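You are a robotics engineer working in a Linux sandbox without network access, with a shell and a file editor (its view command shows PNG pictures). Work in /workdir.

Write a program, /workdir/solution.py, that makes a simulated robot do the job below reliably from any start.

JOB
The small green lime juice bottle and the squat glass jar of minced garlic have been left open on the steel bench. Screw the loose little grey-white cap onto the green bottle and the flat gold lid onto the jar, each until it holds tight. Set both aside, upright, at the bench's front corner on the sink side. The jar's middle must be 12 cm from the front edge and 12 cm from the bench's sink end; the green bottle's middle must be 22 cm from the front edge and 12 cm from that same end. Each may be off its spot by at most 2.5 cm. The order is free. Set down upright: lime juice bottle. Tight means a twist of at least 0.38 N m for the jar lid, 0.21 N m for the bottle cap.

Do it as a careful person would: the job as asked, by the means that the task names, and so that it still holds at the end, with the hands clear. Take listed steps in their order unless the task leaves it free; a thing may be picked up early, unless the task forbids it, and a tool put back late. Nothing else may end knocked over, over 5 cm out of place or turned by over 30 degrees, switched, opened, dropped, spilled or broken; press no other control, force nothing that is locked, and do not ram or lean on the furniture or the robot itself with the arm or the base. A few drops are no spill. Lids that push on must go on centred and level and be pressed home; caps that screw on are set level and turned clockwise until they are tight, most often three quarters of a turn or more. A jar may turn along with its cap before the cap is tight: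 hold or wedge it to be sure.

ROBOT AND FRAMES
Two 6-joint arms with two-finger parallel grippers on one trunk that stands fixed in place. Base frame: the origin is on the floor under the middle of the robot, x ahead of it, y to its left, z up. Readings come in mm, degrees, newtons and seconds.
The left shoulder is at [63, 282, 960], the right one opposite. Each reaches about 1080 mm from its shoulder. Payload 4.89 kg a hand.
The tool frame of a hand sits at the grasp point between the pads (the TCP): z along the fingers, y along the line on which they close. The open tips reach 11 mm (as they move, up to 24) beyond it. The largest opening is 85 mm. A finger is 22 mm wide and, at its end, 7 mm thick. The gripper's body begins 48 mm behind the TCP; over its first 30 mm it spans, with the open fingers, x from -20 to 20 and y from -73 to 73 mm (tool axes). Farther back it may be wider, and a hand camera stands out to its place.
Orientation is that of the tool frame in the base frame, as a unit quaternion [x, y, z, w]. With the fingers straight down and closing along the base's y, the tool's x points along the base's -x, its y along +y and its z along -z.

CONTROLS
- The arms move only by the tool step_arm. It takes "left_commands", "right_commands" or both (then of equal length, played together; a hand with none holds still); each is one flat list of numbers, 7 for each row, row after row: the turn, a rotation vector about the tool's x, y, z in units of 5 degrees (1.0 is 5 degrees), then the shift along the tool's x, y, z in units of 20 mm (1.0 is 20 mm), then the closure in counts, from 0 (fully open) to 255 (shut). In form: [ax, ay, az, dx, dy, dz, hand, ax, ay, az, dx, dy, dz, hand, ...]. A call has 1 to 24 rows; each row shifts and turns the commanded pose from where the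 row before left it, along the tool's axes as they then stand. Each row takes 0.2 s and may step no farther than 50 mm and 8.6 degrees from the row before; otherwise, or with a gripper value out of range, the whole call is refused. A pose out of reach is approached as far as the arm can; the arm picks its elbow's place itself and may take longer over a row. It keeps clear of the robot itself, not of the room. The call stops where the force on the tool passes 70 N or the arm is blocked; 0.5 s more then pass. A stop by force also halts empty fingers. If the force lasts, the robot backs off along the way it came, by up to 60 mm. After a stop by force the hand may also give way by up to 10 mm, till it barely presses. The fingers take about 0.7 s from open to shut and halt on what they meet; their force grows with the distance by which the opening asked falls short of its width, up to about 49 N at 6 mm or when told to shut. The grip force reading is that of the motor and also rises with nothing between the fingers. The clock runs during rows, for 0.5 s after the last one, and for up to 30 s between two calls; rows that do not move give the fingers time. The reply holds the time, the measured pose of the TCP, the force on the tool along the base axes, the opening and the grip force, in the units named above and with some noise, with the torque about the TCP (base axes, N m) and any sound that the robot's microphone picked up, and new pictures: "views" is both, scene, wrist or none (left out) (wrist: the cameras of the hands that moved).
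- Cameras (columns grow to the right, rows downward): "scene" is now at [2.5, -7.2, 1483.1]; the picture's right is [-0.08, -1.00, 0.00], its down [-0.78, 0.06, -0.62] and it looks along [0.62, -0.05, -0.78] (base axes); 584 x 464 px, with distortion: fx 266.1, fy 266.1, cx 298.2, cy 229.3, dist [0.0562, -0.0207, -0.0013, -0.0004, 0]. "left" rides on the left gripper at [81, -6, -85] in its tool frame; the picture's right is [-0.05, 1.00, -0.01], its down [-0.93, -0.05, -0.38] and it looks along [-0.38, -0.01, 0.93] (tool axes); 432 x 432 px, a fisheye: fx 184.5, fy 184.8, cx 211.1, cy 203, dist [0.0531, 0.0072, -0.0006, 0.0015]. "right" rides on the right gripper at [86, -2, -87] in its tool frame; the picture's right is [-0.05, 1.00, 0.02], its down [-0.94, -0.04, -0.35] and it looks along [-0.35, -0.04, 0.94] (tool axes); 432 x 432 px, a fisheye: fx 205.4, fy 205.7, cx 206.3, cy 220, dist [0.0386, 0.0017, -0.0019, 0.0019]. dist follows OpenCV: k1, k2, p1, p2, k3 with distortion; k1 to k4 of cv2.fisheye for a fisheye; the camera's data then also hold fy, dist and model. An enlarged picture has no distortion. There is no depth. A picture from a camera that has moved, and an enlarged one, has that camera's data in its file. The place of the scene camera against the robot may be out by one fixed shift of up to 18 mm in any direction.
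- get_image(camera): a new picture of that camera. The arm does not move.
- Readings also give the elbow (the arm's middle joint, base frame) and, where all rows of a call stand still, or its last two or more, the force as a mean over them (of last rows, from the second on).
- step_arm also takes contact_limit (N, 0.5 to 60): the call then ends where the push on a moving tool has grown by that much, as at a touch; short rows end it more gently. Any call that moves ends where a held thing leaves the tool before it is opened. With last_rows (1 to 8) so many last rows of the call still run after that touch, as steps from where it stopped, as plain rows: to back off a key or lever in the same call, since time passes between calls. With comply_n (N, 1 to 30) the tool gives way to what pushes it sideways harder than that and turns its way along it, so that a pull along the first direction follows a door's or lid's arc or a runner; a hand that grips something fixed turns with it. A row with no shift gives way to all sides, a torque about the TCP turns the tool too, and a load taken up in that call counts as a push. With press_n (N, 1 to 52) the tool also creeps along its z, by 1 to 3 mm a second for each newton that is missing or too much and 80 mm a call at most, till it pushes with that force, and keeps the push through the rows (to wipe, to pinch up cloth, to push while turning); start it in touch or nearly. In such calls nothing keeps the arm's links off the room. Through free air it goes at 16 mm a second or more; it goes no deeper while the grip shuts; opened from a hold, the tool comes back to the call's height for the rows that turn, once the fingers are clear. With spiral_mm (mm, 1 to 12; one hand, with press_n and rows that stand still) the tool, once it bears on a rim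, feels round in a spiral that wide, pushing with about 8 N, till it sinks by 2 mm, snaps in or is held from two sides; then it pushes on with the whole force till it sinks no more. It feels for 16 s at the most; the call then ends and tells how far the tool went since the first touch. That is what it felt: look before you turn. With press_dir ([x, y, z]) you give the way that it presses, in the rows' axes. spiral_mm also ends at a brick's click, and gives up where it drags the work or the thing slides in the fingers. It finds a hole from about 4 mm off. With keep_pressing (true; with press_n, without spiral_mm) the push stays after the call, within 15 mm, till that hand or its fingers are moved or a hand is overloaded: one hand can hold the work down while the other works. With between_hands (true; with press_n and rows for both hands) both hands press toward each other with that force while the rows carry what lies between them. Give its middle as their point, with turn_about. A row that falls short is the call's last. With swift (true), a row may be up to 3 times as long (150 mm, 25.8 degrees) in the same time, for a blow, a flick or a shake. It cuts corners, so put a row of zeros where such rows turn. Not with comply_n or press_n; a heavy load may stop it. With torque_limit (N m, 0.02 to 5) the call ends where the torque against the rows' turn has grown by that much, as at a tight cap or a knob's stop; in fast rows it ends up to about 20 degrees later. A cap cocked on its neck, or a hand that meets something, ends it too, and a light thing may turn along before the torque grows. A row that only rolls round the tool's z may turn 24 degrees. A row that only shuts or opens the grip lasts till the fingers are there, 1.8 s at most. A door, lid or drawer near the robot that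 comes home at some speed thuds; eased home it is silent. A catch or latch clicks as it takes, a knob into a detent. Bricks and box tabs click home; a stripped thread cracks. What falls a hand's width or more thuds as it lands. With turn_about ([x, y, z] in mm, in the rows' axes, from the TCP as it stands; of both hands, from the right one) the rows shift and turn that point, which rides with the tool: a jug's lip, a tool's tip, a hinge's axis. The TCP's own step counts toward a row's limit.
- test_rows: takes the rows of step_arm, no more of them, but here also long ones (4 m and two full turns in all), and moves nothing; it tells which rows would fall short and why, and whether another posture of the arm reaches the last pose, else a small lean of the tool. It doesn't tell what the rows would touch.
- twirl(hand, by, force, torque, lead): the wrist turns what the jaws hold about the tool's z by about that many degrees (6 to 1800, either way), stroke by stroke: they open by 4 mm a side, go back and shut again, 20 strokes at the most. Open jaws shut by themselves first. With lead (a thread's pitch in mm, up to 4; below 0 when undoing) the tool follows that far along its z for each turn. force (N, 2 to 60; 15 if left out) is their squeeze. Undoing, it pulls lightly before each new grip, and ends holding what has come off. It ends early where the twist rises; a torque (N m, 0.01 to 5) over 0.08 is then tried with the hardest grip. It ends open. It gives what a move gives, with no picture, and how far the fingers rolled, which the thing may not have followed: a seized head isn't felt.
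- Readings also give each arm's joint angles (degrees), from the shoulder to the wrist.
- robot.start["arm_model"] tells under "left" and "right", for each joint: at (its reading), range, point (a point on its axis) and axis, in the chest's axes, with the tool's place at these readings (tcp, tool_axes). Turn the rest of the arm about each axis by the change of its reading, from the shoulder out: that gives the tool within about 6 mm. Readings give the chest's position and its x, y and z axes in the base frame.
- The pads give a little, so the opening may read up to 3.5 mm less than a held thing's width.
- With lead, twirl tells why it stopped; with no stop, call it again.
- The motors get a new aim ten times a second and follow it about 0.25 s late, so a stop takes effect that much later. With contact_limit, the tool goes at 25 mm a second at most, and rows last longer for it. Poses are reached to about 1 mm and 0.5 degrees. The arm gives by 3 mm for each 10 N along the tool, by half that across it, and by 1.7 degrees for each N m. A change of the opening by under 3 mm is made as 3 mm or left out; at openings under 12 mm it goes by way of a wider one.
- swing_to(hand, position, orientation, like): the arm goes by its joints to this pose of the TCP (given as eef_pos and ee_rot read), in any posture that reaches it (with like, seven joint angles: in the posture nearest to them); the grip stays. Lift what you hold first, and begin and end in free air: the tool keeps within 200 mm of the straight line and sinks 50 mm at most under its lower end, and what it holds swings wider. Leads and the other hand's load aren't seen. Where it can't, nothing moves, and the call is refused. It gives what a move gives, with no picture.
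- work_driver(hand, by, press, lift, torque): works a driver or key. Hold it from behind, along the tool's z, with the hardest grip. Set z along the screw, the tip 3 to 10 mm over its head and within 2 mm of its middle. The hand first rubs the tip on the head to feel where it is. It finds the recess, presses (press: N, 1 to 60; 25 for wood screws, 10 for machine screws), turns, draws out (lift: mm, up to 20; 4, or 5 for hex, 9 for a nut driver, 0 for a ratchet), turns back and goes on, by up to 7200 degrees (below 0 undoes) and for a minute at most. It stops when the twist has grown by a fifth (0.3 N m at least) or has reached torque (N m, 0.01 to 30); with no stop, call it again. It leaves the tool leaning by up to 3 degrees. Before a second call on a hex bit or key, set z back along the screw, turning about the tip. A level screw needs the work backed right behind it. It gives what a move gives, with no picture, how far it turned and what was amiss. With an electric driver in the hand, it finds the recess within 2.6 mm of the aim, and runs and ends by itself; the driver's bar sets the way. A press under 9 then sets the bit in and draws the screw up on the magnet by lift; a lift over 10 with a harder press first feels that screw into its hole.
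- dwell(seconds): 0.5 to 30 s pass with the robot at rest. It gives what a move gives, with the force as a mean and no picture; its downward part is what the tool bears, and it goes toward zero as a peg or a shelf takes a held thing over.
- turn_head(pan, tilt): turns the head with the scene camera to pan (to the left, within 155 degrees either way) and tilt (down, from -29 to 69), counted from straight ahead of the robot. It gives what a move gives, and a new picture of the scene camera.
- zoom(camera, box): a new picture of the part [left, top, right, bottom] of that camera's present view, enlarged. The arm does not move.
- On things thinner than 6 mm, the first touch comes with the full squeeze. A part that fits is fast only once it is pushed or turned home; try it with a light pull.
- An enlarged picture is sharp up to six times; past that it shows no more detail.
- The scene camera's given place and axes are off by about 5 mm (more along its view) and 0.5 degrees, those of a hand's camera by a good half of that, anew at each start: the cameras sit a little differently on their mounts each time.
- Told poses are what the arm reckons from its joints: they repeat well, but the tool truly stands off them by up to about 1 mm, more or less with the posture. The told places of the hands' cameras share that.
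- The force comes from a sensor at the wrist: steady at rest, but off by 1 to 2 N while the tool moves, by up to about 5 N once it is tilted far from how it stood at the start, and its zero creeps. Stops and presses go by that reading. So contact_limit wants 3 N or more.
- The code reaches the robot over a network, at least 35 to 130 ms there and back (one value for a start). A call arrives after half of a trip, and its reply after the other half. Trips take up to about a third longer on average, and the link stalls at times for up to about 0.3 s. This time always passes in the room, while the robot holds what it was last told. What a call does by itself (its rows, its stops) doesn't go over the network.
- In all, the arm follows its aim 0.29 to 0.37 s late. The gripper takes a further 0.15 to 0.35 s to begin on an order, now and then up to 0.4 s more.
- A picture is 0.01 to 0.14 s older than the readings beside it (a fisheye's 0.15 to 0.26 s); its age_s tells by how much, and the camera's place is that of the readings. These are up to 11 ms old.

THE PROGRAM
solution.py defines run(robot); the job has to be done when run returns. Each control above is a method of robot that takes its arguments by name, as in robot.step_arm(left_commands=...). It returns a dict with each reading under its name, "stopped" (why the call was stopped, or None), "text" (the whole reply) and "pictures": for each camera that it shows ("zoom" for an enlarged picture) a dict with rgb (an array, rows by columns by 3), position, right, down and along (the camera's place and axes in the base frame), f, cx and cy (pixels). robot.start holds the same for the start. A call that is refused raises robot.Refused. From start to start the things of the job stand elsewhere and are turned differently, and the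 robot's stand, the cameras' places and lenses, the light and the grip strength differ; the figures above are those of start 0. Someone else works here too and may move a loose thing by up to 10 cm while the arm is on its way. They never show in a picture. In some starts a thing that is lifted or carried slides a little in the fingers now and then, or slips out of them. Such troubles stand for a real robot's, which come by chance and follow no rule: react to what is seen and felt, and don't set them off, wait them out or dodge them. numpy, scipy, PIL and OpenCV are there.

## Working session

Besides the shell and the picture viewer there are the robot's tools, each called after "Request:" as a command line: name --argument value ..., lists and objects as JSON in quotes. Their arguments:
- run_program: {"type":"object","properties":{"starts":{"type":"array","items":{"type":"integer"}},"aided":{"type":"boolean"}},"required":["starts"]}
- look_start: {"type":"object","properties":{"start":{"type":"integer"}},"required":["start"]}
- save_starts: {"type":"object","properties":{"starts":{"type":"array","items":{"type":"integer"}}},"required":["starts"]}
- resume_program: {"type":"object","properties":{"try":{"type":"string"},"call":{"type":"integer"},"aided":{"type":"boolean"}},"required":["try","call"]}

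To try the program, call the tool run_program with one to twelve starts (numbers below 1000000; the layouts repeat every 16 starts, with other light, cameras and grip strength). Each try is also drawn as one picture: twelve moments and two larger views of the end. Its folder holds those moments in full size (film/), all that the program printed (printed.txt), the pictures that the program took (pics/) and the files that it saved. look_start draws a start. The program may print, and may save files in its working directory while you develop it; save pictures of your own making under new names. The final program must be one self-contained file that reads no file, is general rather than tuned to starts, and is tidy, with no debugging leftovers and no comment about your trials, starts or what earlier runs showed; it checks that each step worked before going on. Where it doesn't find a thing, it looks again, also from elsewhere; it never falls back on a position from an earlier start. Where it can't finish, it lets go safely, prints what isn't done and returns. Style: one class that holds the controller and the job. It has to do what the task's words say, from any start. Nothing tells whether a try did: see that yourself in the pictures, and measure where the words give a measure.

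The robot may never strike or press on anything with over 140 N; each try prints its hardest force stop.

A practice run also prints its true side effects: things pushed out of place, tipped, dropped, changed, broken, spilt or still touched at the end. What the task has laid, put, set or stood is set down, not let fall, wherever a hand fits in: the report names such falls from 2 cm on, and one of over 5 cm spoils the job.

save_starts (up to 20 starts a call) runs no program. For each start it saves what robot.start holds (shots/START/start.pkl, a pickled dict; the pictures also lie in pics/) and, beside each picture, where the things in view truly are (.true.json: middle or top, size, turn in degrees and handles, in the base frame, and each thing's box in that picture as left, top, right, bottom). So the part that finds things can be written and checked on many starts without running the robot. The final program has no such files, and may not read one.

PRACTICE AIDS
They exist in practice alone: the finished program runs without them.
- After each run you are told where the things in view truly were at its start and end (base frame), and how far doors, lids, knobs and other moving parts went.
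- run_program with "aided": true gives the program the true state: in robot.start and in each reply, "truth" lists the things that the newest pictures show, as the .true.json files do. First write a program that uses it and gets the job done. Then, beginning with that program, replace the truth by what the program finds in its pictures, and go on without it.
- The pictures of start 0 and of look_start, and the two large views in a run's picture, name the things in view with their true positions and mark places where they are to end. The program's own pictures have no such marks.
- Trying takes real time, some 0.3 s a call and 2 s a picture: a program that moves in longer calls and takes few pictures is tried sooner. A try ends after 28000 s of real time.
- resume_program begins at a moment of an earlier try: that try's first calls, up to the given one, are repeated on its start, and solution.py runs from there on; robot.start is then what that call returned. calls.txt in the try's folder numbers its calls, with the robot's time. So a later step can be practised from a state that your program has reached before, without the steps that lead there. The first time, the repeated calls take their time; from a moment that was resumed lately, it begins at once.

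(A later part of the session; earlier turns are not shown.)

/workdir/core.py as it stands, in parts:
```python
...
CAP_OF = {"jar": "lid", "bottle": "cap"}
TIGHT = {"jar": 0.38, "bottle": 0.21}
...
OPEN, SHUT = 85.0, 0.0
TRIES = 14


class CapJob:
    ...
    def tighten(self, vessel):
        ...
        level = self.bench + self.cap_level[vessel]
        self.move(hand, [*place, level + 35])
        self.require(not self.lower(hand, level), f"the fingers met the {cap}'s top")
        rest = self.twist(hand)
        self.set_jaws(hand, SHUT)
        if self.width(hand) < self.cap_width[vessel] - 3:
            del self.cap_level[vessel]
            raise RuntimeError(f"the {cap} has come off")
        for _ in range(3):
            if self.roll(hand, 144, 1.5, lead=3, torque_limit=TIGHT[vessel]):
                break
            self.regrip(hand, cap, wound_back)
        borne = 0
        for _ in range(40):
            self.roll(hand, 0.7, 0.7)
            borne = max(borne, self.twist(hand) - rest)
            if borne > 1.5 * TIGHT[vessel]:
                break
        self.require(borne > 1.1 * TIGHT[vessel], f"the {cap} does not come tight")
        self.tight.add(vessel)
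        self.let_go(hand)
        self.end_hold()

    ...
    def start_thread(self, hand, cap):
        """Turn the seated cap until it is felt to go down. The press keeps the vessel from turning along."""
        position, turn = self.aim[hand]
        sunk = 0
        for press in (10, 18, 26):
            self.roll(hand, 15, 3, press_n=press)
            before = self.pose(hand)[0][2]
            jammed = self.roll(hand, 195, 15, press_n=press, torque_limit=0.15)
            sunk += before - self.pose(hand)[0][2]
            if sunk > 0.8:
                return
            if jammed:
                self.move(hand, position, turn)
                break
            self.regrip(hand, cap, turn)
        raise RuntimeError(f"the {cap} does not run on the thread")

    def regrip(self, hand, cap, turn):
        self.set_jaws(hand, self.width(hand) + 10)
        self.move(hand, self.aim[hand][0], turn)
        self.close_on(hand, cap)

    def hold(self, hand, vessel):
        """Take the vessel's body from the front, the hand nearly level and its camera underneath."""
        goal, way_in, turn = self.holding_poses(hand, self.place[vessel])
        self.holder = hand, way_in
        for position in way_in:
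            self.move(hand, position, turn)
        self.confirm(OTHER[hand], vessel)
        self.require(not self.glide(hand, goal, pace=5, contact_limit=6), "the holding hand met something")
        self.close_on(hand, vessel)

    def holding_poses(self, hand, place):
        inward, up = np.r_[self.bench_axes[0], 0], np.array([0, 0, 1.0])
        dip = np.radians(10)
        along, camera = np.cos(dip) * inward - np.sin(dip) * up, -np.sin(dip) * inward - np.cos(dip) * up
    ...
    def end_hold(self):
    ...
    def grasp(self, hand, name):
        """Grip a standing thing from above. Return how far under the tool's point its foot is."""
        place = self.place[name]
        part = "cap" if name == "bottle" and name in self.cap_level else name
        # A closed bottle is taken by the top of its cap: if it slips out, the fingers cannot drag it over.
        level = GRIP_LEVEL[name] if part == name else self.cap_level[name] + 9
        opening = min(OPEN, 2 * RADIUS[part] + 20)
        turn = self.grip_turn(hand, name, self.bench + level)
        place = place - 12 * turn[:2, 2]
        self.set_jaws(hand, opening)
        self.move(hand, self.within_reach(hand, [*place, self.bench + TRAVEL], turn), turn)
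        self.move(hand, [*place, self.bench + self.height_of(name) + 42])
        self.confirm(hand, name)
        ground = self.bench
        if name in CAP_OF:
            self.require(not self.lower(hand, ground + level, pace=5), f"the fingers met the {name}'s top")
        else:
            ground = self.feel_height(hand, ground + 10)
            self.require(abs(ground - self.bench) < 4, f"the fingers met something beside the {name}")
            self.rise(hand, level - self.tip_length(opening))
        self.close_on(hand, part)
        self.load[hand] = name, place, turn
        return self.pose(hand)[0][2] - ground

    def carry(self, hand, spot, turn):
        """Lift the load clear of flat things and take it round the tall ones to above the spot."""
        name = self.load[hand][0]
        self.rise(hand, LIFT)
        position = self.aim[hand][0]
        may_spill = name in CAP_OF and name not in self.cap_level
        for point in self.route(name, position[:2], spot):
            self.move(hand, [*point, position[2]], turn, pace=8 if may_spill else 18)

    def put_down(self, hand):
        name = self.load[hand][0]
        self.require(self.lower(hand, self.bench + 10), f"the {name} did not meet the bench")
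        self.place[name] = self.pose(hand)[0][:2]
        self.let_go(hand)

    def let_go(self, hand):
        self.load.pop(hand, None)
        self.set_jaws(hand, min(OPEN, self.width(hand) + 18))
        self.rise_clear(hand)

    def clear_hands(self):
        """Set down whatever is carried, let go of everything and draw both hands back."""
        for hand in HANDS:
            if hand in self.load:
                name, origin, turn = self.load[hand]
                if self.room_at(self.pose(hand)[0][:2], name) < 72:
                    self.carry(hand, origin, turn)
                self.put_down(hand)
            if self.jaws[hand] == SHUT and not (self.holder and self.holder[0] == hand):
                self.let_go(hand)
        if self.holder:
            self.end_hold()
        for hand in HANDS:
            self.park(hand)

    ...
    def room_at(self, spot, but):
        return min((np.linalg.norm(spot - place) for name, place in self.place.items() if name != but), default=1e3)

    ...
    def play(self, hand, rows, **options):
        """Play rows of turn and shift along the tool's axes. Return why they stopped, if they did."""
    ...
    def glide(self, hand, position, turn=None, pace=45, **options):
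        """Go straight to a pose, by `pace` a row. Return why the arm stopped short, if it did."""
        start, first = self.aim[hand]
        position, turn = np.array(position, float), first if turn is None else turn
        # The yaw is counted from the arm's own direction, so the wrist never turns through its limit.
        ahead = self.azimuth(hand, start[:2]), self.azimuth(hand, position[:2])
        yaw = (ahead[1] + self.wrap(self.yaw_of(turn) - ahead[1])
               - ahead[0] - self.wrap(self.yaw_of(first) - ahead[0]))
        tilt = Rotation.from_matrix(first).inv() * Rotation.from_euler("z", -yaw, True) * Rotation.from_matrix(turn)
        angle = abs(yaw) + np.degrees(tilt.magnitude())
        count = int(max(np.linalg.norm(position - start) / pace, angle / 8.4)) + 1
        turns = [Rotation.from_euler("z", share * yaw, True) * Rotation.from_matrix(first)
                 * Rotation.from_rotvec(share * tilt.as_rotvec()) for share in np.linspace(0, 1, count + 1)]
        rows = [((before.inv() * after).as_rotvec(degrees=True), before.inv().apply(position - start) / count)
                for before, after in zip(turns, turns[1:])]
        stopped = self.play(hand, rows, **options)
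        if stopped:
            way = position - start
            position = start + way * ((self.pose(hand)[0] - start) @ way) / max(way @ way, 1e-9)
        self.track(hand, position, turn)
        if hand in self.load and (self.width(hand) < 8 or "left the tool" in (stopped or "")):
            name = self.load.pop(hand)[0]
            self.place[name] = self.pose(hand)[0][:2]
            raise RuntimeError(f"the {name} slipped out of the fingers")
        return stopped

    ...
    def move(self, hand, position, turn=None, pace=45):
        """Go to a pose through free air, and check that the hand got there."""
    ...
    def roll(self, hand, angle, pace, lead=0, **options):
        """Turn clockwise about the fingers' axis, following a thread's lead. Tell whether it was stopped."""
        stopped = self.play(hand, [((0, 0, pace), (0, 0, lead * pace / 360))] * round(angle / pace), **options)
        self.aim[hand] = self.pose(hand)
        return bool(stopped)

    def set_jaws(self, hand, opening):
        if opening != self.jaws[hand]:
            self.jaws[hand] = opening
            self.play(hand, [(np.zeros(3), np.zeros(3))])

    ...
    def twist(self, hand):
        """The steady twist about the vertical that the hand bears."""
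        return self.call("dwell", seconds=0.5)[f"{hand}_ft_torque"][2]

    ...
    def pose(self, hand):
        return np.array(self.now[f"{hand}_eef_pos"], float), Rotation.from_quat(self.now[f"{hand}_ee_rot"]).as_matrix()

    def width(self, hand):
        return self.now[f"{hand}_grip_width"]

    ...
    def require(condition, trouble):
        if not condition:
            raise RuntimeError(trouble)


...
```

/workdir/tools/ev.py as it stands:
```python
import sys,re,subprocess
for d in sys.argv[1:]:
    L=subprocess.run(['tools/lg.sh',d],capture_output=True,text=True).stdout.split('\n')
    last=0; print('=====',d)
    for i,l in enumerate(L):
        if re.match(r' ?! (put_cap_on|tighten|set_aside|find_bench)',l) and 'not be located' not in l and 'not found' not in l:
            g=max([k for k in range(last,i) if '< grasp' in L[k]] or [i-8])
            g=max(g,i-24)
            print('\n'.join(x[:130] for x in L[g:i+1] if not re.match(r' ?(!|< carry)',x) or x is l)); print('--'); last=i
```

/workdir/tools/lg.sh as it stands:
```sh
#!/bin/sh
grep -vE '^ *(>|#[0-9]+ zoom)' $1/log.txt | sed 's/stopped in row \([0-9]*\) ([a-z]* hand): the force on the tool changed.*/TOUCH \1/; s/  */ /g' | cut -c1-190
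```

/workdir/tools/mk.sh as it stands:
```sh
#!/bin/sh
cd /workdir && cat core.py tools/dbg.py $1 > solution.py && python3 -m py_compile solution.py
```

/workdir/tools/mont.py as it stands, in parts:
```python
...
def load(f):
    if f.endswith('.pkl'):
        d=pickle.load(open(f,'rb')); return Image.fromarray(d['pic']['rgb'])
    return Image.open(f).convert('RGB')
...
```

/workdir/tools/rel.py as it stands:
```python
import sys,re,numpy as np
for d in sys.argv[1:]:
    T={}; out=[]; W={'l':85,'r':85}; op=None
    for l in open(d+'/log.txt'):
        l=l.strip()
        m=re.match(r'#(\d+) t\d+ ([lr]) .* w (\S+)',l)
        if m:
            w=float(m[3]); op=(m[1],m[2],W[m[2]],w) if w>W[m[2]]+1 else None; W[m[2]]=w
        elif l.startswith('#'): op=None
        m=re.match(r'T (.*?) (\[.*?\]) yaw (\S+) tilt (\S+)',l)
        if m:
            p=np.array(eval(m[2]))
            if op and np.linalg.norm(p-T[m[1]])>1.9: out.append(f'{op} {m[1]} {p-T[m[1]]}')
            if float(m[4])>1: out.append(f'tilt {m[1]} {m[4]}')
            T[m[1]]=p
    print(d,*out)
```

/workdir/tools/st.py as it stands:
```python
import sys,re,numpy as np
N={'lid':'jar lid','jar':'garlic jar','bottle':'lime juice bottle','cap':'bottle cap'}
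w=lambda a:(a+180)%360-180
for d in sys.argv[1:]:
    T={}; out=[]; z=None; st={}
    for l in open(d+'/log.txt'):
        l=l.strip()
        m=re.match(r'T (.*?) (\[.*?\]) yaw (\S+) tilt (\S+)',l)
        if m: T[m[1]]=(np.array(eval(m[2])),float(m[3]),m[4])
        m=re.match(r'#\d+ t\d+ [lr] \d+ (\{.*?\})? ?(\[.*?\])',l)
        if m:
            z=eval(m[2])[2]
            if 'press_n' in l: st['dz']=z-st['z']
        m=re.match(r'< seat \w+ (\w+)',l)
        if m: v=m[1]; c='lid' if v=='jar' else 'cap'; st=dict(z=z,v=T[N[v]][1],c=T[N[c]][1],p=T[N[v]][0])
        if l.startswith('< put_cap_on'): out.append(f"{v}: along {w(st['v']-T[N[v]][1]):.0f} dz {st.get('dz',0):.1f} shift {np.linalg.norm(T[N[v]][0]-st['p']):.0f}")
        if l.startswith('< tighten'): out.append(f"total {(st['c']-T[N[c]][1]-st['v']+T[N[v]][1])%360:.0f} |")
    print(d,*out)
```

```bash
cd /workdir && cat > tools/ed.py <<'E'
s=open('/workdir/core.py').read()
def rep(a,b,n=1):
    global s
    assert s.count(a)==n,(a,s.count(a))
    s=s.replace(a,b)
def between(a,b,new):
    global s
    i=s.index(a); j=s.index(b,i); s=s[:i]+new+s[j:]
def save(): open('/workdir/core.py','w').write(s)
E
PYTHONPATH=tools python3 - <<'E'
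from ed import *
between('''        position, turn = self.aim[hand]
        sunk = 0''','''    def regrip(''','''        position, turn = self.aim[hand]
        sunk = 0
        for force in (10, 18, 26):
            self.press(hand, force)
            before = self.pose(hand)[0][2]
            jammed = self.roll(hand, 210, 15, press_n=force, torque_limit=0.15)
            sunk += before - self.pose(hand)[0][2]
            self.press(hand, 1)
            if sunk > 0.8:
                return
            if jammed:
                self.move(hand, position, turn)
                break
            self.regrip(hand, cap, turn)
        raise RuntimeError(f"the {cap} does not run on the thread")

    def turn_home(self, hand, vessel, rest):
        """Turn the gripped cap to its stop. Return the greatest steady twist that it bore."""
        tight, wound_back = TIGHT[vessel], self.aim[hand][1]
        for _ in range(3):
            if self.roll(hand, 144, 1.5, lead=3, torque_limit=tight):
                break
            self.regrip(hand, CAP_OF[vessel], wound_back)
        twists = [0]
        for _ in range(45):
            self.roll(hand, 0.7, 0.7, lead=3)
            twists.append(self.twist(hand) - rest)
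            at_stop = twists[-1] - twists[-2] > 0.08
            if twists[-1] > (1.6 if at_stop else 2.5) * tight:
                break
        return max(twists)

''')
between('''        for _ in range(3):
            if self.roll(hand, 144, 1.5, lead=3, torque_limit=TIGHT[vessel]):''','''        self.tight.add(vessel)''','''        self.require(self.turn_home(hand, vessel, rest) > 1.1 * TIGHT[vessel], f"the {cap} does not come tight")
''')
rep('''    def set_jaws(self, hand, opening):''','''    def press(self, hand, force):
        self.play(hand, [STILL] * 8, press_n=force)
        self.aim[hand] = self.pose(hand)

    def set_jaws(self, hand, opening):''')
rep("self.play(hand, [(np.zeros(3), np.zeros(3))])","self.play(hand, [STILL])")
rep("TRIES = 14\n","STILL = (0, 0, 0), (0, 0, 0)  # a row with no turn and no shift\nTRIES = 14\n")
rep("self.cap_level[name] + 9","self.cap_level[name] + self.cap_width[name] - 12")
rep('''        self.load[hand] = name, place, turn
''','''        if name in CAP_OF:
            self.set_jaws(hand, self.width(hand) - 5)  # firm, yet unable to snap shut behind a slipping vessel
        self.load[hand] = {"name": name, "origin": place, "turn": turn, "width": self.width(hand)}
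''')
rep('self.load[hand][0]','self.load[hand]["name"]',2)
between('''            if hand in self.load:
                name, origin, turn''','''        if self.holder:
            self.end_hold()''','''            load = self.load.get(hand)
            if load:
                if self.room_at(self.pose(hand)[0][:2], load["name"]) < 72:
                    self.carry(hand, load["origin"], load["turn"])
                self.put_down(hand)
            elif self.jaws[hand] < OPEN and not (self.holder and self.holder[0] == hand):
                self.let_go(hand)
''')
between('''        if hand in self.load and (self.width(hand) < 8''','''            self.place[name] = self.pose(hand)[0][:2]
            raise''','''        if hand in self.load and self.width(hand) < self.load[hand]["width"] - 2.5:
            name = self.load.pop(hand)["name"]
''')
save()
E
tools/mk.sh
```

```text
(no output)
```

Request:
run_program --starts '[16,17,18,19,20,21,22,23,24,25,26,27]' --aided true

```text
start 16: the program ran to its end; ended at 565 s after 324 calls; force stops 0; side effects: none; picture: runs/015_start16/film.png
truly, at the start (base frame, mm): lime juice bottle middle [576.0, 268.0, 920.0], turned 132.0 degrees; garlic jar middle [741.0, 53.0, 899.0], turned -125.0 degrees; packing bench top [894.0, 429.0, 877.0], turned -86.0 degrees; bottle cap middle [615.0, 404.0, 888.0], turned -63.0 degrees; jar lid middle [666.0, -27.0, 882.0], turned -37.0 degrees; stirring paddle middle [818.0, 70.0, 881.0], turned -84.0 degrees
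truly, at the end (base frame, mm): lime juice bottle middle [744.0, -267.0, 920.0], turned 49.0 degrees; garlic jar middle [643.0, -275.0, 899.0], turned 168.0 degrees; packing bench top [894.0, 429.0, 877.0], turned -86.0 degrees; jar lid middle [643.0, -275.0, 919.0], turned 165.0 degrees
truly, parts that move: top supply cabinet drawer slides from 0 (shut) to 465 (open) mm: 0 at the start, 0 to 0 on the way, 0 at the end; second supply cabinet drawer slides from 0 (shut) to 465 (open) mm: 0 at the start, 0 to 0 on the way, 0 at the end; returned clamshell lid turns from 0 (shut) to 150 (open) degrees: -0 at the start, -0 to -0 on the way, -0 at the end; empty clamshell lid turns from 0 (shut) to 150 (open) degrees: -0 at the start, -0 to -0 on the way, -0 at the end
Trouble: the jar slipped out of the fingers
Trouble: the cap slid in the fingers
Both are closed tight and set aside.
calls 324 t 564.9 cpu 25 ['jar probes 11', 'jar twist 0.70/5', 'bottle probes 2', 'bottle twist 0.37/3'] {'jar': [645.77, -274.73], 'bottle': [745.45, -266.66]}

start 17: the program ran to its end; ended at 493 s after 263 calls; force stops 0; side effects: none; picture: runs/015_start17/film.png
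truly, at the start (base frame, mm): lime juice bottle middle [689.0, 209.0, 915.0], turned -70.0 degrees; garlic jar middle [725.0, -48.0, 895.0], turned -120.0 degrees; packing bench top [965.0, 306.0, 873.0], turned -89.0 degrees; jar lid middle [700.0, -143.0, 878.0], turned -92.0 degrees; bottle cap middle [687.0, 307.0, 884.0], turned -130.0 degrees
truly, at the end (base frame, mm): lime juice bottle middle [778.0, -379.0, 915.0], turned -67.0 degrees; garlic jar middle [677.0, -382.0, 895.0], turned 179.0 degrees; packing bench top [965.0, 306.0, 873.0], turned -89.0 degrees; jar lid middle [677.0, -382.0, 915.0], turned 39.0 degrees
truly, parts that move: top supply cabinet drawer slides from 0 (shut) to 461 (open) mm: 0 at the start, 0 to 0 on the way, 0 at the end; second supply cabinet drawer slides from 0 (shut) to 461 (open) mm: 0 at the start, 0 to 0 on the way, 0 at the end; returned clamshell lid turns from 0 (shut) to 150 (open) degrees: -0 at the start, -0 to -0 on the way, -0 at the end; empty clamshell lid turns from 0 (shut) to 150 (open) degrees: -0 at the start, -0 to -0 on the way, -0 at the end
Trouble: the fingers felt nothing
Trouble: the bottle slipped out of the fingers
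Both are closed tight and set aside.
calls 263 t 493.1 cpu 23 ['jar probes 1', 'jar twist 0.62/4', 'bottle probes 1', 'bottle twist 0.33/3'] {'jar': [679.22, -381.15], 'bottle': [779.19, -378.75]}

start 18: the program ran to its end; ended at 475 s after 259 calls; force stops 0; side effects: none; picture: runs/015_start18/film.png
truly, at the start (base frame, mm): lime juice bottle middle [763.0, 365.0, 926.0], turned -118.0 degrees; garlic jar middle [649.0, 216.0, 906.0], turned 104.0 degrees; packing bench top [920.0, 451.0, 884.0], turned -85.0 degrees; jar lid middle [673.0, -15.0, 889.0], turned -43.0 degrees; bottle cap middle [660.0, 424.0, 896.0], turned -83.0 degrees
truly, at the end (base frame, mm): lime juice bottle middle [776.0, -250.0, 926.0], turned -150.0 degrees; garlic jar middle [676.0, -257.0, 906.0], turned 46.0 degrees; packing bench top [920.0, 451.0, 884.0], turned -85.0 degrees; jar lid middle [676.0, -257.0, 927.0], turned 169.0 degrees
truly, parts that move: top supply cabinet drawer slides from 0 (shut) to 465 (open) mm: 0 at the start, 0 to 0 on the way, 0 at the end; second supply cabinet drawer slides from 0 (shut) to 465 (open) mm: 0 at the start, 0 to 0 on the way, 0 at the end; returned clamshell lid turns from 0 (shut) to 150 (open) degrees: -0 at the start, -0 to -0 on the way, -0 at the end; empty clamshell lid turns from 0 (shut) to 150 (open) degrees: -0 at the start, -0 to -0 on the way, -0 at the end
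Trouble: the fingers felt nothing
Trouble: the jar is no longer where it was
Both are closed tight and set aside.
calls 259 t 475.0 cpu 25 ['jar probes 1', 'jar twist 0.74/5', 'bottle probes 1', 'bottle twist 0.36/3'] {'jar': [677.01, -257.5], 'bottle': [776.65, -249.0]}

start 19: the program ran to its end; ended at 491 s after 272 calls; force stops 0; side effects: none; picture: runs/015_start19/film.png
truly, at the start (base frame, mm): lime juice bottle middle [607.0, 224.0, 929.0], turned -62.0 degrees; garlic jar middle [781.0, 153.0, 910.0], turned 129.0 degrees; packing bench top [974.0, 298.0, 886.0], turned -95.0 degrees; bottle cap middle [702.0, 316.0, 897.0], turned -37.0 degrees; jar lid middle [668.0, -121.0, 891.0], turned -101.0 degrees
truly, at the end (base frame, mm): lime juice bottle middle [712.0, -364.0, 929.0], turned -12.0 degrees; garlic jar middle [609.0, -353.0, 910.0], turned 174.0 degrees; packing bench top [974.0, 298.0, 886.0], turned -95.0 degrees; jar lid middle [609.0, -353.0, 932.0], turned -109.0 degrees; bottle cap middle [712.0, -364.0, 972.0], turned -178.0 degrees
truly, parts that move: top supply cabinet drawer slides from 0 (shut) to 466 (open) mm: 0 at the start, 0 to 0 on the way, 0 at the end; second supply cabinet drawer slides from 0 (shut) to 466 (open) mm: 0 at the start, 0 to 0 on the way, 0 at the end; returned clamshell lid turns from 0 (shut) to 150 (open) degrees: -0 at the start, -0 to -0 on the way, -0 at the end; empty clamshell lid turns from 0 (shut) to 150 (open) degrees: -0 at the start, -0 to -0 on the way, -0 at the end
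Trouble: the fingers felt nothing
Both are closed tight and set aside.
calls 272 t 490.7 cpu 24 ['jar probes 8', 'jar twist 0.61/4', 'bottle probes 1', 'bottle twist 0.37/3'] {'jar': [611.05, -353.21], 'bottle': [710.59, -362.8]}

start 20: the program ran to its end; ended at 689 s after 362 calls; force stops 0; side effects: none; picture: runs/015_start20/film.png
truly, at the start (base frame, mm): lime juice bottle middle [650.0, 270.0, 946.0], turned -173.0 degrees; garlic jar middle [584.0, 86.0, 927.0], turned 70.0 degrees; packing bench top [905.0, 356.0, 904.0], turned -89.0 degrees; jar lid middle [623.0, -99.0, 909.0], turned -102.0 degrees; bottle cap middle [620.0, 338.0, 915.0], turned -136.0 degrees
truly, at the end (base frame, mm): lime juice bottle middle [707.0, -348.0, 946.0], turned -107.0 degrees; garlic jar middle [608.0, -351.0, 927.0], turned -32.0 degrees; packing bench top [905.0, 356.0, 904.0], turned -89.0 degrees; jar lid middle [608.0, -351.0, 949.0], turned 61.0 degrees; bottle cap middle [707.0, -348.0, 988.0], turned 141.0 degrees
truly, parts that move: top supply cabinet drawer slides from 0 (shut) to 475 (open) mm: 0 at the start, 0 to 0 on the way, 0 at the end; second supply cabinet drawer slides from 0 (shut) to 475 (open) mm: 0 at the start, 0 to 0 on the way, 0 at the end; returned clamshell lid turns from 0 (shut) to 150 (open) degrees: -0 at the start, -0 to -0 on the way, -0 at the end; empty clamshell lid turns from 0 (shut) to 150 (open) degrees: -0 at the start, -0 to -0 on the way, -0 at the end
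Trouble: the lid slid in the fingers
Trouble: the cap slid in the fingers
Trouble: the cap slid in the fingers
Both are closed tight and set aside.
calls 362 t 688.9 cpu 30 ['jar probes 1', 'jar twist 0.71/4', 'bottle probes 2', 'bottle twist 0.41/3'] {'jar': [606.44, -350.73], 'bottle': [706.4, -348.11]}

start 21: the program ran to its end; ended at 204 s after 128 calls; force stops 0; side effects: none; picture: runs/015_start21/film.png
truly, at the start (base frame, mm): lime juice bottle middle [677.0, 192.0, 908.0], turned -44.0 degrees; garlic jar middle [520.0, -19.0, 890.0], turned -65.0 degrees; packing bench top [899.0, 297.0, 867.0], turned -89.0 degrees; bottle cap middle [629.0, 288.0, 878.0], turned -30.0 degrees; jar lid middle [638.0, -137.0, 872.0], turned -101.0 degrees
truly, at the end (base frame, mm): lime juice bottle middle [677.0, 192.0, 908.0], turned -44.0 degrees; garlic jar middle [520.0, -19.0, 890.0], turned -65.0 degrees; packing bench top [899.0, 297.0, 867.0], turned -89.0 degrees; bottle cap middle [629.0, 288.0, 878.0], turned -30.0 degrees
truly, parts that move: spray bottle trigger turns from 0 (shut) to 20 (open) degrees: -0 at the start, -0 to -0 on the way, -0 at the end; top supply cabinet drawer slides from 0 (shut) to 460 (open) mm: 0 at the start, 0 to 0 on the way, 0 at the end
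Trouble: no bare place on the bench to touch
Trouble: no bare place on the bench to touch
Trouble: no bare place on the bench to touch
Trouble: no bare place on the bench to touch
Trouble: no bare place on the bench to touch
Trouble: no bare place on the bench to touch
Trouble: no bare place on the bench to touch
Trouble: no bare place on the bench to touch
Trouble: no bare place on the bench to touch
Trouble: no bare place on the bench to touch
Trouble: no bare place on the bench to touch
Trouble: no bare place on the bench to touch
Trouble: no bare place on the bench to touch
Trouble: no bare place on the bench to touch
Not done: the jar is not closed tight; the bottle is not closed tight; the jar is not on its spot; the bottle is not on its spot
calls 128 t 203.6 cpu 20 [] None

start 22: the program ran to its end; ended at 454 s after 241 calls; force stops 0; side effects: none; picture: runs/015_start22/film.png
truly, at the start (base frame, mm): lime juice bottle middle [748.0, 367.0, 971.0], turned 105.0 degrees; garlic jar middle [745.0, 246.0, 952.0], turned 161.0 degrees; bottle cap middle [656.0, 418.0, 938.0], turned -30.0 degrees
truly, at the end (base frame, mm): lime juice bottle middle [805.0, -299.0, 971.0], turned -166.0 degrees; garlic jar middle [705.0, -312.0, 952.0], turned 30.0 degrees; packing bench top [944.0, 442.0, 927.0], turned -84.0 degrees; jar lid middle [705.0, -312.0, 975.0], turned 83.0 degrees
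truly, parts that move: top supply cabinet drawer slides from 0 (shut) to 489 (open) mm: 0 at the start, 0 to 0 on the way, 0 at the end; second supply cabinet drawer slides from 0 (shut) to 489 (open) mm: 0 at the start, 0 to 0 on the way, 0 at the end; returned clamshell lid turns from 0 (shut) to 150 (open) degrees: -0 at the start, -0 to -0 on the way, -0 at the end; empty clamshell lid turns from 0 (shut) to 150 (open) degrees: -0 at the start, -0 to -0 on the way, -0 at the end
Both are closed tight and set aside.
calls 241 t 453.9 cpu 22 ['jar probes 1', 'jar twist 0.63/4', 'bottle probes 1', 'bottle twist 0.39/3'] {'jar': [704.4, -311.18], 'bottle': [803.7, -299.43]}

start 23: the program ran to its end; ended at 494 s after 280 calls; force stops 0; side effects: none; picture: runs/015_start23/film.png
truly, at the start (base frame, mm): lime juice bottle middle [600.0, 180.0, 933.0], turned 125.0 degrees; garlic jar middle [735.0, 131.0, 915.0], turned 90.0 degrees; packing bench top [973.0, 408.0, 891.0], turned -88.0 degrees; jar lid middle [721.0, -64.0, 897.0], turned -97.0 degrees; bottle cap middle [698.0, 388.0, 902.0], turned -58.0 degrees
truly, at the end (base frame, mm): lime juice bottle middle [793.0, -297.0, 933.0], turned -163.0 degrees; garlic jar middle [692.0, -301.0, 915.0], turned 8.0 degrees; packing bench top [973.0, 408.0, 891.0], turned -88.0 degrees; jar lid middle [692.0, -301.0, 937.0], turned 13.0 degrees
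truly, parts that move: top supply cabinet drawer slides from 0 (shut) to 475 (open) mm: 0 at the start, 0 to 0 on the way, 0 at the end; second supply cabinet drawer slides from 0 (shut) to 475 (open) mm: 0 at the start, 0 to 0 on the way, 0 at the end; returned clamshell lid turns from 0 (shut) to 150 (open) degrees: -0 at the start, -0 to -0 on the way, -0 at the end; empty clamshell lid turns from 0 (shut) to 150 (open) degrees: -0 at the start, -0 to -0 on the way, -0 at the end
Trouble: the lid slipped out of the fingers
Both are closed tight and set aside.
calls 280 t 494.0 cpu 24 ['jar probes 1', 'jar twist 0.78/5', 'bottle probes 3', 'bottle twist 0.54/4'] {'jar': [692.71, -301.88], 'bottle': [792.63, -297.73]}

start 24: the program ran to its end; ended at 463 s after 256 calls; force stops 0; side effects: none; picture: runs/015_start24/film.png
truly, at the start (base frame, mm): lime juice bottle middle [548.0, 206.0, 953.0], turned 89.0 degrees; garlic jar middle [663.0, 156.0, 933.0], turned 49.0 degrees; packing bench top [961.0, 336.0, 909.0], turned -92.0 degrees; bottle cap middle [679.0, 333.0, 921.0], turned -82.0 degrees; strawberry middle [876.0, 332.0, 928.0], turned -32.0 degrees; returned clamshell lid middle [915.0, 361.0, 976.0], turned to -0.0 degrees (shut 0.0, open 150.0); mouldy strawberry middle [884.0, 364.0, 926.0], turned 145.0 degrees
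truly, at the end (base frame, mm): lime juice bottle middle [724.0, -354.0, 953.0], turned 120.0 degrees; garlic jar middle [623.0, -352.0, 933.0], turned 18.0 degrees; packing bench top [961.0, 336.0, 909.0], turned -92.0 degrees; jar lid middle [623.0, -352.0, 955.0], turned -128.0 degrees; bottle cap middle [724.0, -354.0, 997.0], turned 144.0 degrees
truly, parts that move: returned clamshell lid turns from 0 (shut) to 150 (open) degrees: -0 at the start, -0 to -0 on the way, -0 at the end; top supply cabinet drawer slides from 0 (shut) to 475 (open) mm: 0 at the start, 0 to 0 on the way, 0 at the end; second supply cabinet drawer slides from 0 (shut) to 475 (open) mm: 0 at the start, 0 to 0 on the way, 0 at the end; empty clamshell lid turns from 0 (shut) to 150 (open) degrees: -0 at the start, -0 to -0 on the way, -0 at the end
Both are closed tight and set aside.
calls 256 t 463.2 cpu 21 ['jar probes 6', 'jar twist 0.73/5', 'bottle probes 2', 'bottle twist 0.40/3'] {'jar': [622.59, -352.09], 'bottle': [722.54, -355.36]}

start 25: the program ran to its end; ended at 557 s after 305 calls; force stops 0; side effects: none; picture: runs/015_start25/film.png
truly, at the start (base frame, mm): lime juice bottle middle [810.0, 244.0, 964.0], turned 147.0 degrees; garlic jar middle [685.0, 189.0, 942.0], turned -174.0 degrees; packing bench top [978.0, 410.0, 918.0], turned -88.0 degrees; bottle cap middle [690.0, 411.0, 930.0], turned -106.0 degrees; jar lid middle [693.0, -64.0, 924.0], turned -140.0 degrees
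truly, at the end (base frame, mm): lime juice bottle middle [783.0, -323.0, 964.0], turned -172.0 degrees; garlic jar middle [684.0, -326.0, 942.0], turned 107.0 degrees; packing bench top [978.0, 410.0, 918.0], turned -88.0 degrees; jar lid middle [684.0, -326.0, 965.0], turned 66.0 degrees; bottle cap middle [783.0, -323.0, 1008.0], turned 108.0 degrees
truly, parts that move: top supply cabinet drawer slides from 0 (shut) to 489 (open) mm: 0 at the start, 0 to 0 on the way, 0 at the end; second supply cabinet drawer slides from 0 (shut) to 489 (open) mm: 0 at the start, 0 to 0 on the way, 0 at the end; returned clamshell lid turns from 0 (shut) to 150 (open) degrees: -0 at the start, -0 to -0 on the way, -0 at the end; empty clamshell lid turns from 0 (shut) to 150 (open) degrees: -0 at the start, -0 to -0 on the way, -0 at the end
Trouble: the cap slid in the fingers
Both are closed tight and set aside.
calls 305 t 557.1 cpu 25 ['jar probes 9', 'jar twist 0.75/5', 'bottle probes 1', 'bottle twist 0.55/4'] {'jar': [683.38, -326.43], 'bottle': [783.29, -322.29]}

start 26: the program ran to its end; ended at 495 s after 252 calls; force stops 0; side effects: none; picture: runs/015_start26/film.png
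truly, at the start (base frame, mm): lime juice bottle middle [757.0, 385.0, 941.0], turned 136.0 degrees; garlic jar middle [757.0, 262.0, 921.0], turned -122.0 degrees; packing bench top [937.0, 460.0, 897.0], turned -86.0 degrees; bottle cap middle [666.0, 439.0, 909.0], turned -44.0 degrees; strawberry middle [864.0, 449.0, 916.0], turned -22.0 degrees; returned clamshell lid middle [898.0, 484.0, 966.0], turned to -0.0 degrees (shut 0.0, open 150.0); mouldy strawberry middle [867.0, 483.0, 914.0], turned 155.0 degrees
truly, at the end (base frame, mm): lime juice bottle middle [784.0, -253.0, 941.0], turned 104.0 degrees; garlic jar middle [684.0, -262.0, 921.0], turned -146.0 degrees; packing bench top [937.0, 460.0, 897.0], turned -86.0 degrees; jar lid middle [684.0, -262.0, 943.0], turned 93.0 degrees
truly, parts that move: returned clamshell lid turns from 0 (shut) to 150 (open) degrees: -0 at the start, -0 to -0 on the way, -0 at the end; top supply cabinet drawer slides from 0 (shut) to 475 (open) mm: 0 at the start, 0 to 0 on the way, 0 at the end; second supply cabinet drawer slides from 0 (shut) to 475 (open) mm: 0 at the start, 0 to 0 on the way, 0 at the end; empty clamshell lid turns from 0 (shut) to 150 (open) degrees: -0 at the start, -0 to -0 on the way, -0 at the end
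Trouble: the fingers felt nothing
Both are closed tight and set aside.
calls 252 t 494.5 cpu 23 ['jar probes 1', 'jar twist 0.62/4', 'bottle probes 1', 'bottle twist 0.33/3'] {'jar': [683.49, -262.34], 'bottle': [783.15, -254.06]}

start 27: the program ran to its end; ended at 688 s after 344 calls; force stops 0; side effects: none; picture: runs/015_start27/film.png
truly, at the start (base frame, mm): lime juice bottle middle [860.0, 235.0, 962.0], turned -46.0 degrees; garlic jar middle [786.0, -19.0, 942.0], turned -46.0 degrees; packing bench top [1008.0, 339.0, 917.0], turned -91.0 degrees; jar lid middle [709.0, -110.0, 923.0], turned -104.0 degrees; bottle cap middle [717.0, 333.0, 929.0], turned -91.0 degrees
truly, at the end (base frame, mm): lime juice bottle middle [777.0, -375.0, 962.0], turned -91.0 degrees; garlic jar middle [678.0, -374.0, 942.0], turned 162.0 degrees; packing bench top [1008.0, 339.0, 917.0], turned -91.0 degrees; jar lid middle [678.0, -374.0, 965.0], turned 11.0 degrees; bottle cap middle [777.0, -375.0, 1007.0], turned 45.0 degrees
truly, parts that move: top supply cabinet drawer slides from 0 (shut) to 487 (open) mm: 0 at the start, 0 to 0 on the way, 0 at the end; second supply cabinet drawer slides from 0 (shut) to 487 (open) mm: 0 at the start, 0 to 0 on the way, 0 at the end; returned clamshell lid turns from 0 (shut) to 150 (open) degrees: -0 at the start, -0 to -0 on the way, -0 at the end; empty clamshell lid turns from 0 (shut) to 150 (open) degrees: -0 at the start, -0 to -0 on the way, -0 at the end
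Trouble: the fingers felt nothing
Trouble: the cap slid in the fingers
Trouble: the cap slid in the fingers
Trouble: the bottle slipped out of the fingers
Both are closed tight and set aside.
calls 344 t 688.0 cpu 28 ['jar probes 1', 'jar twist 0.71/5', 'bottle probes 1', 'bottle twist 0.58/4'] {'jar': [678.45, -374.59], 'bottle': [778.44, -376.12]}
```

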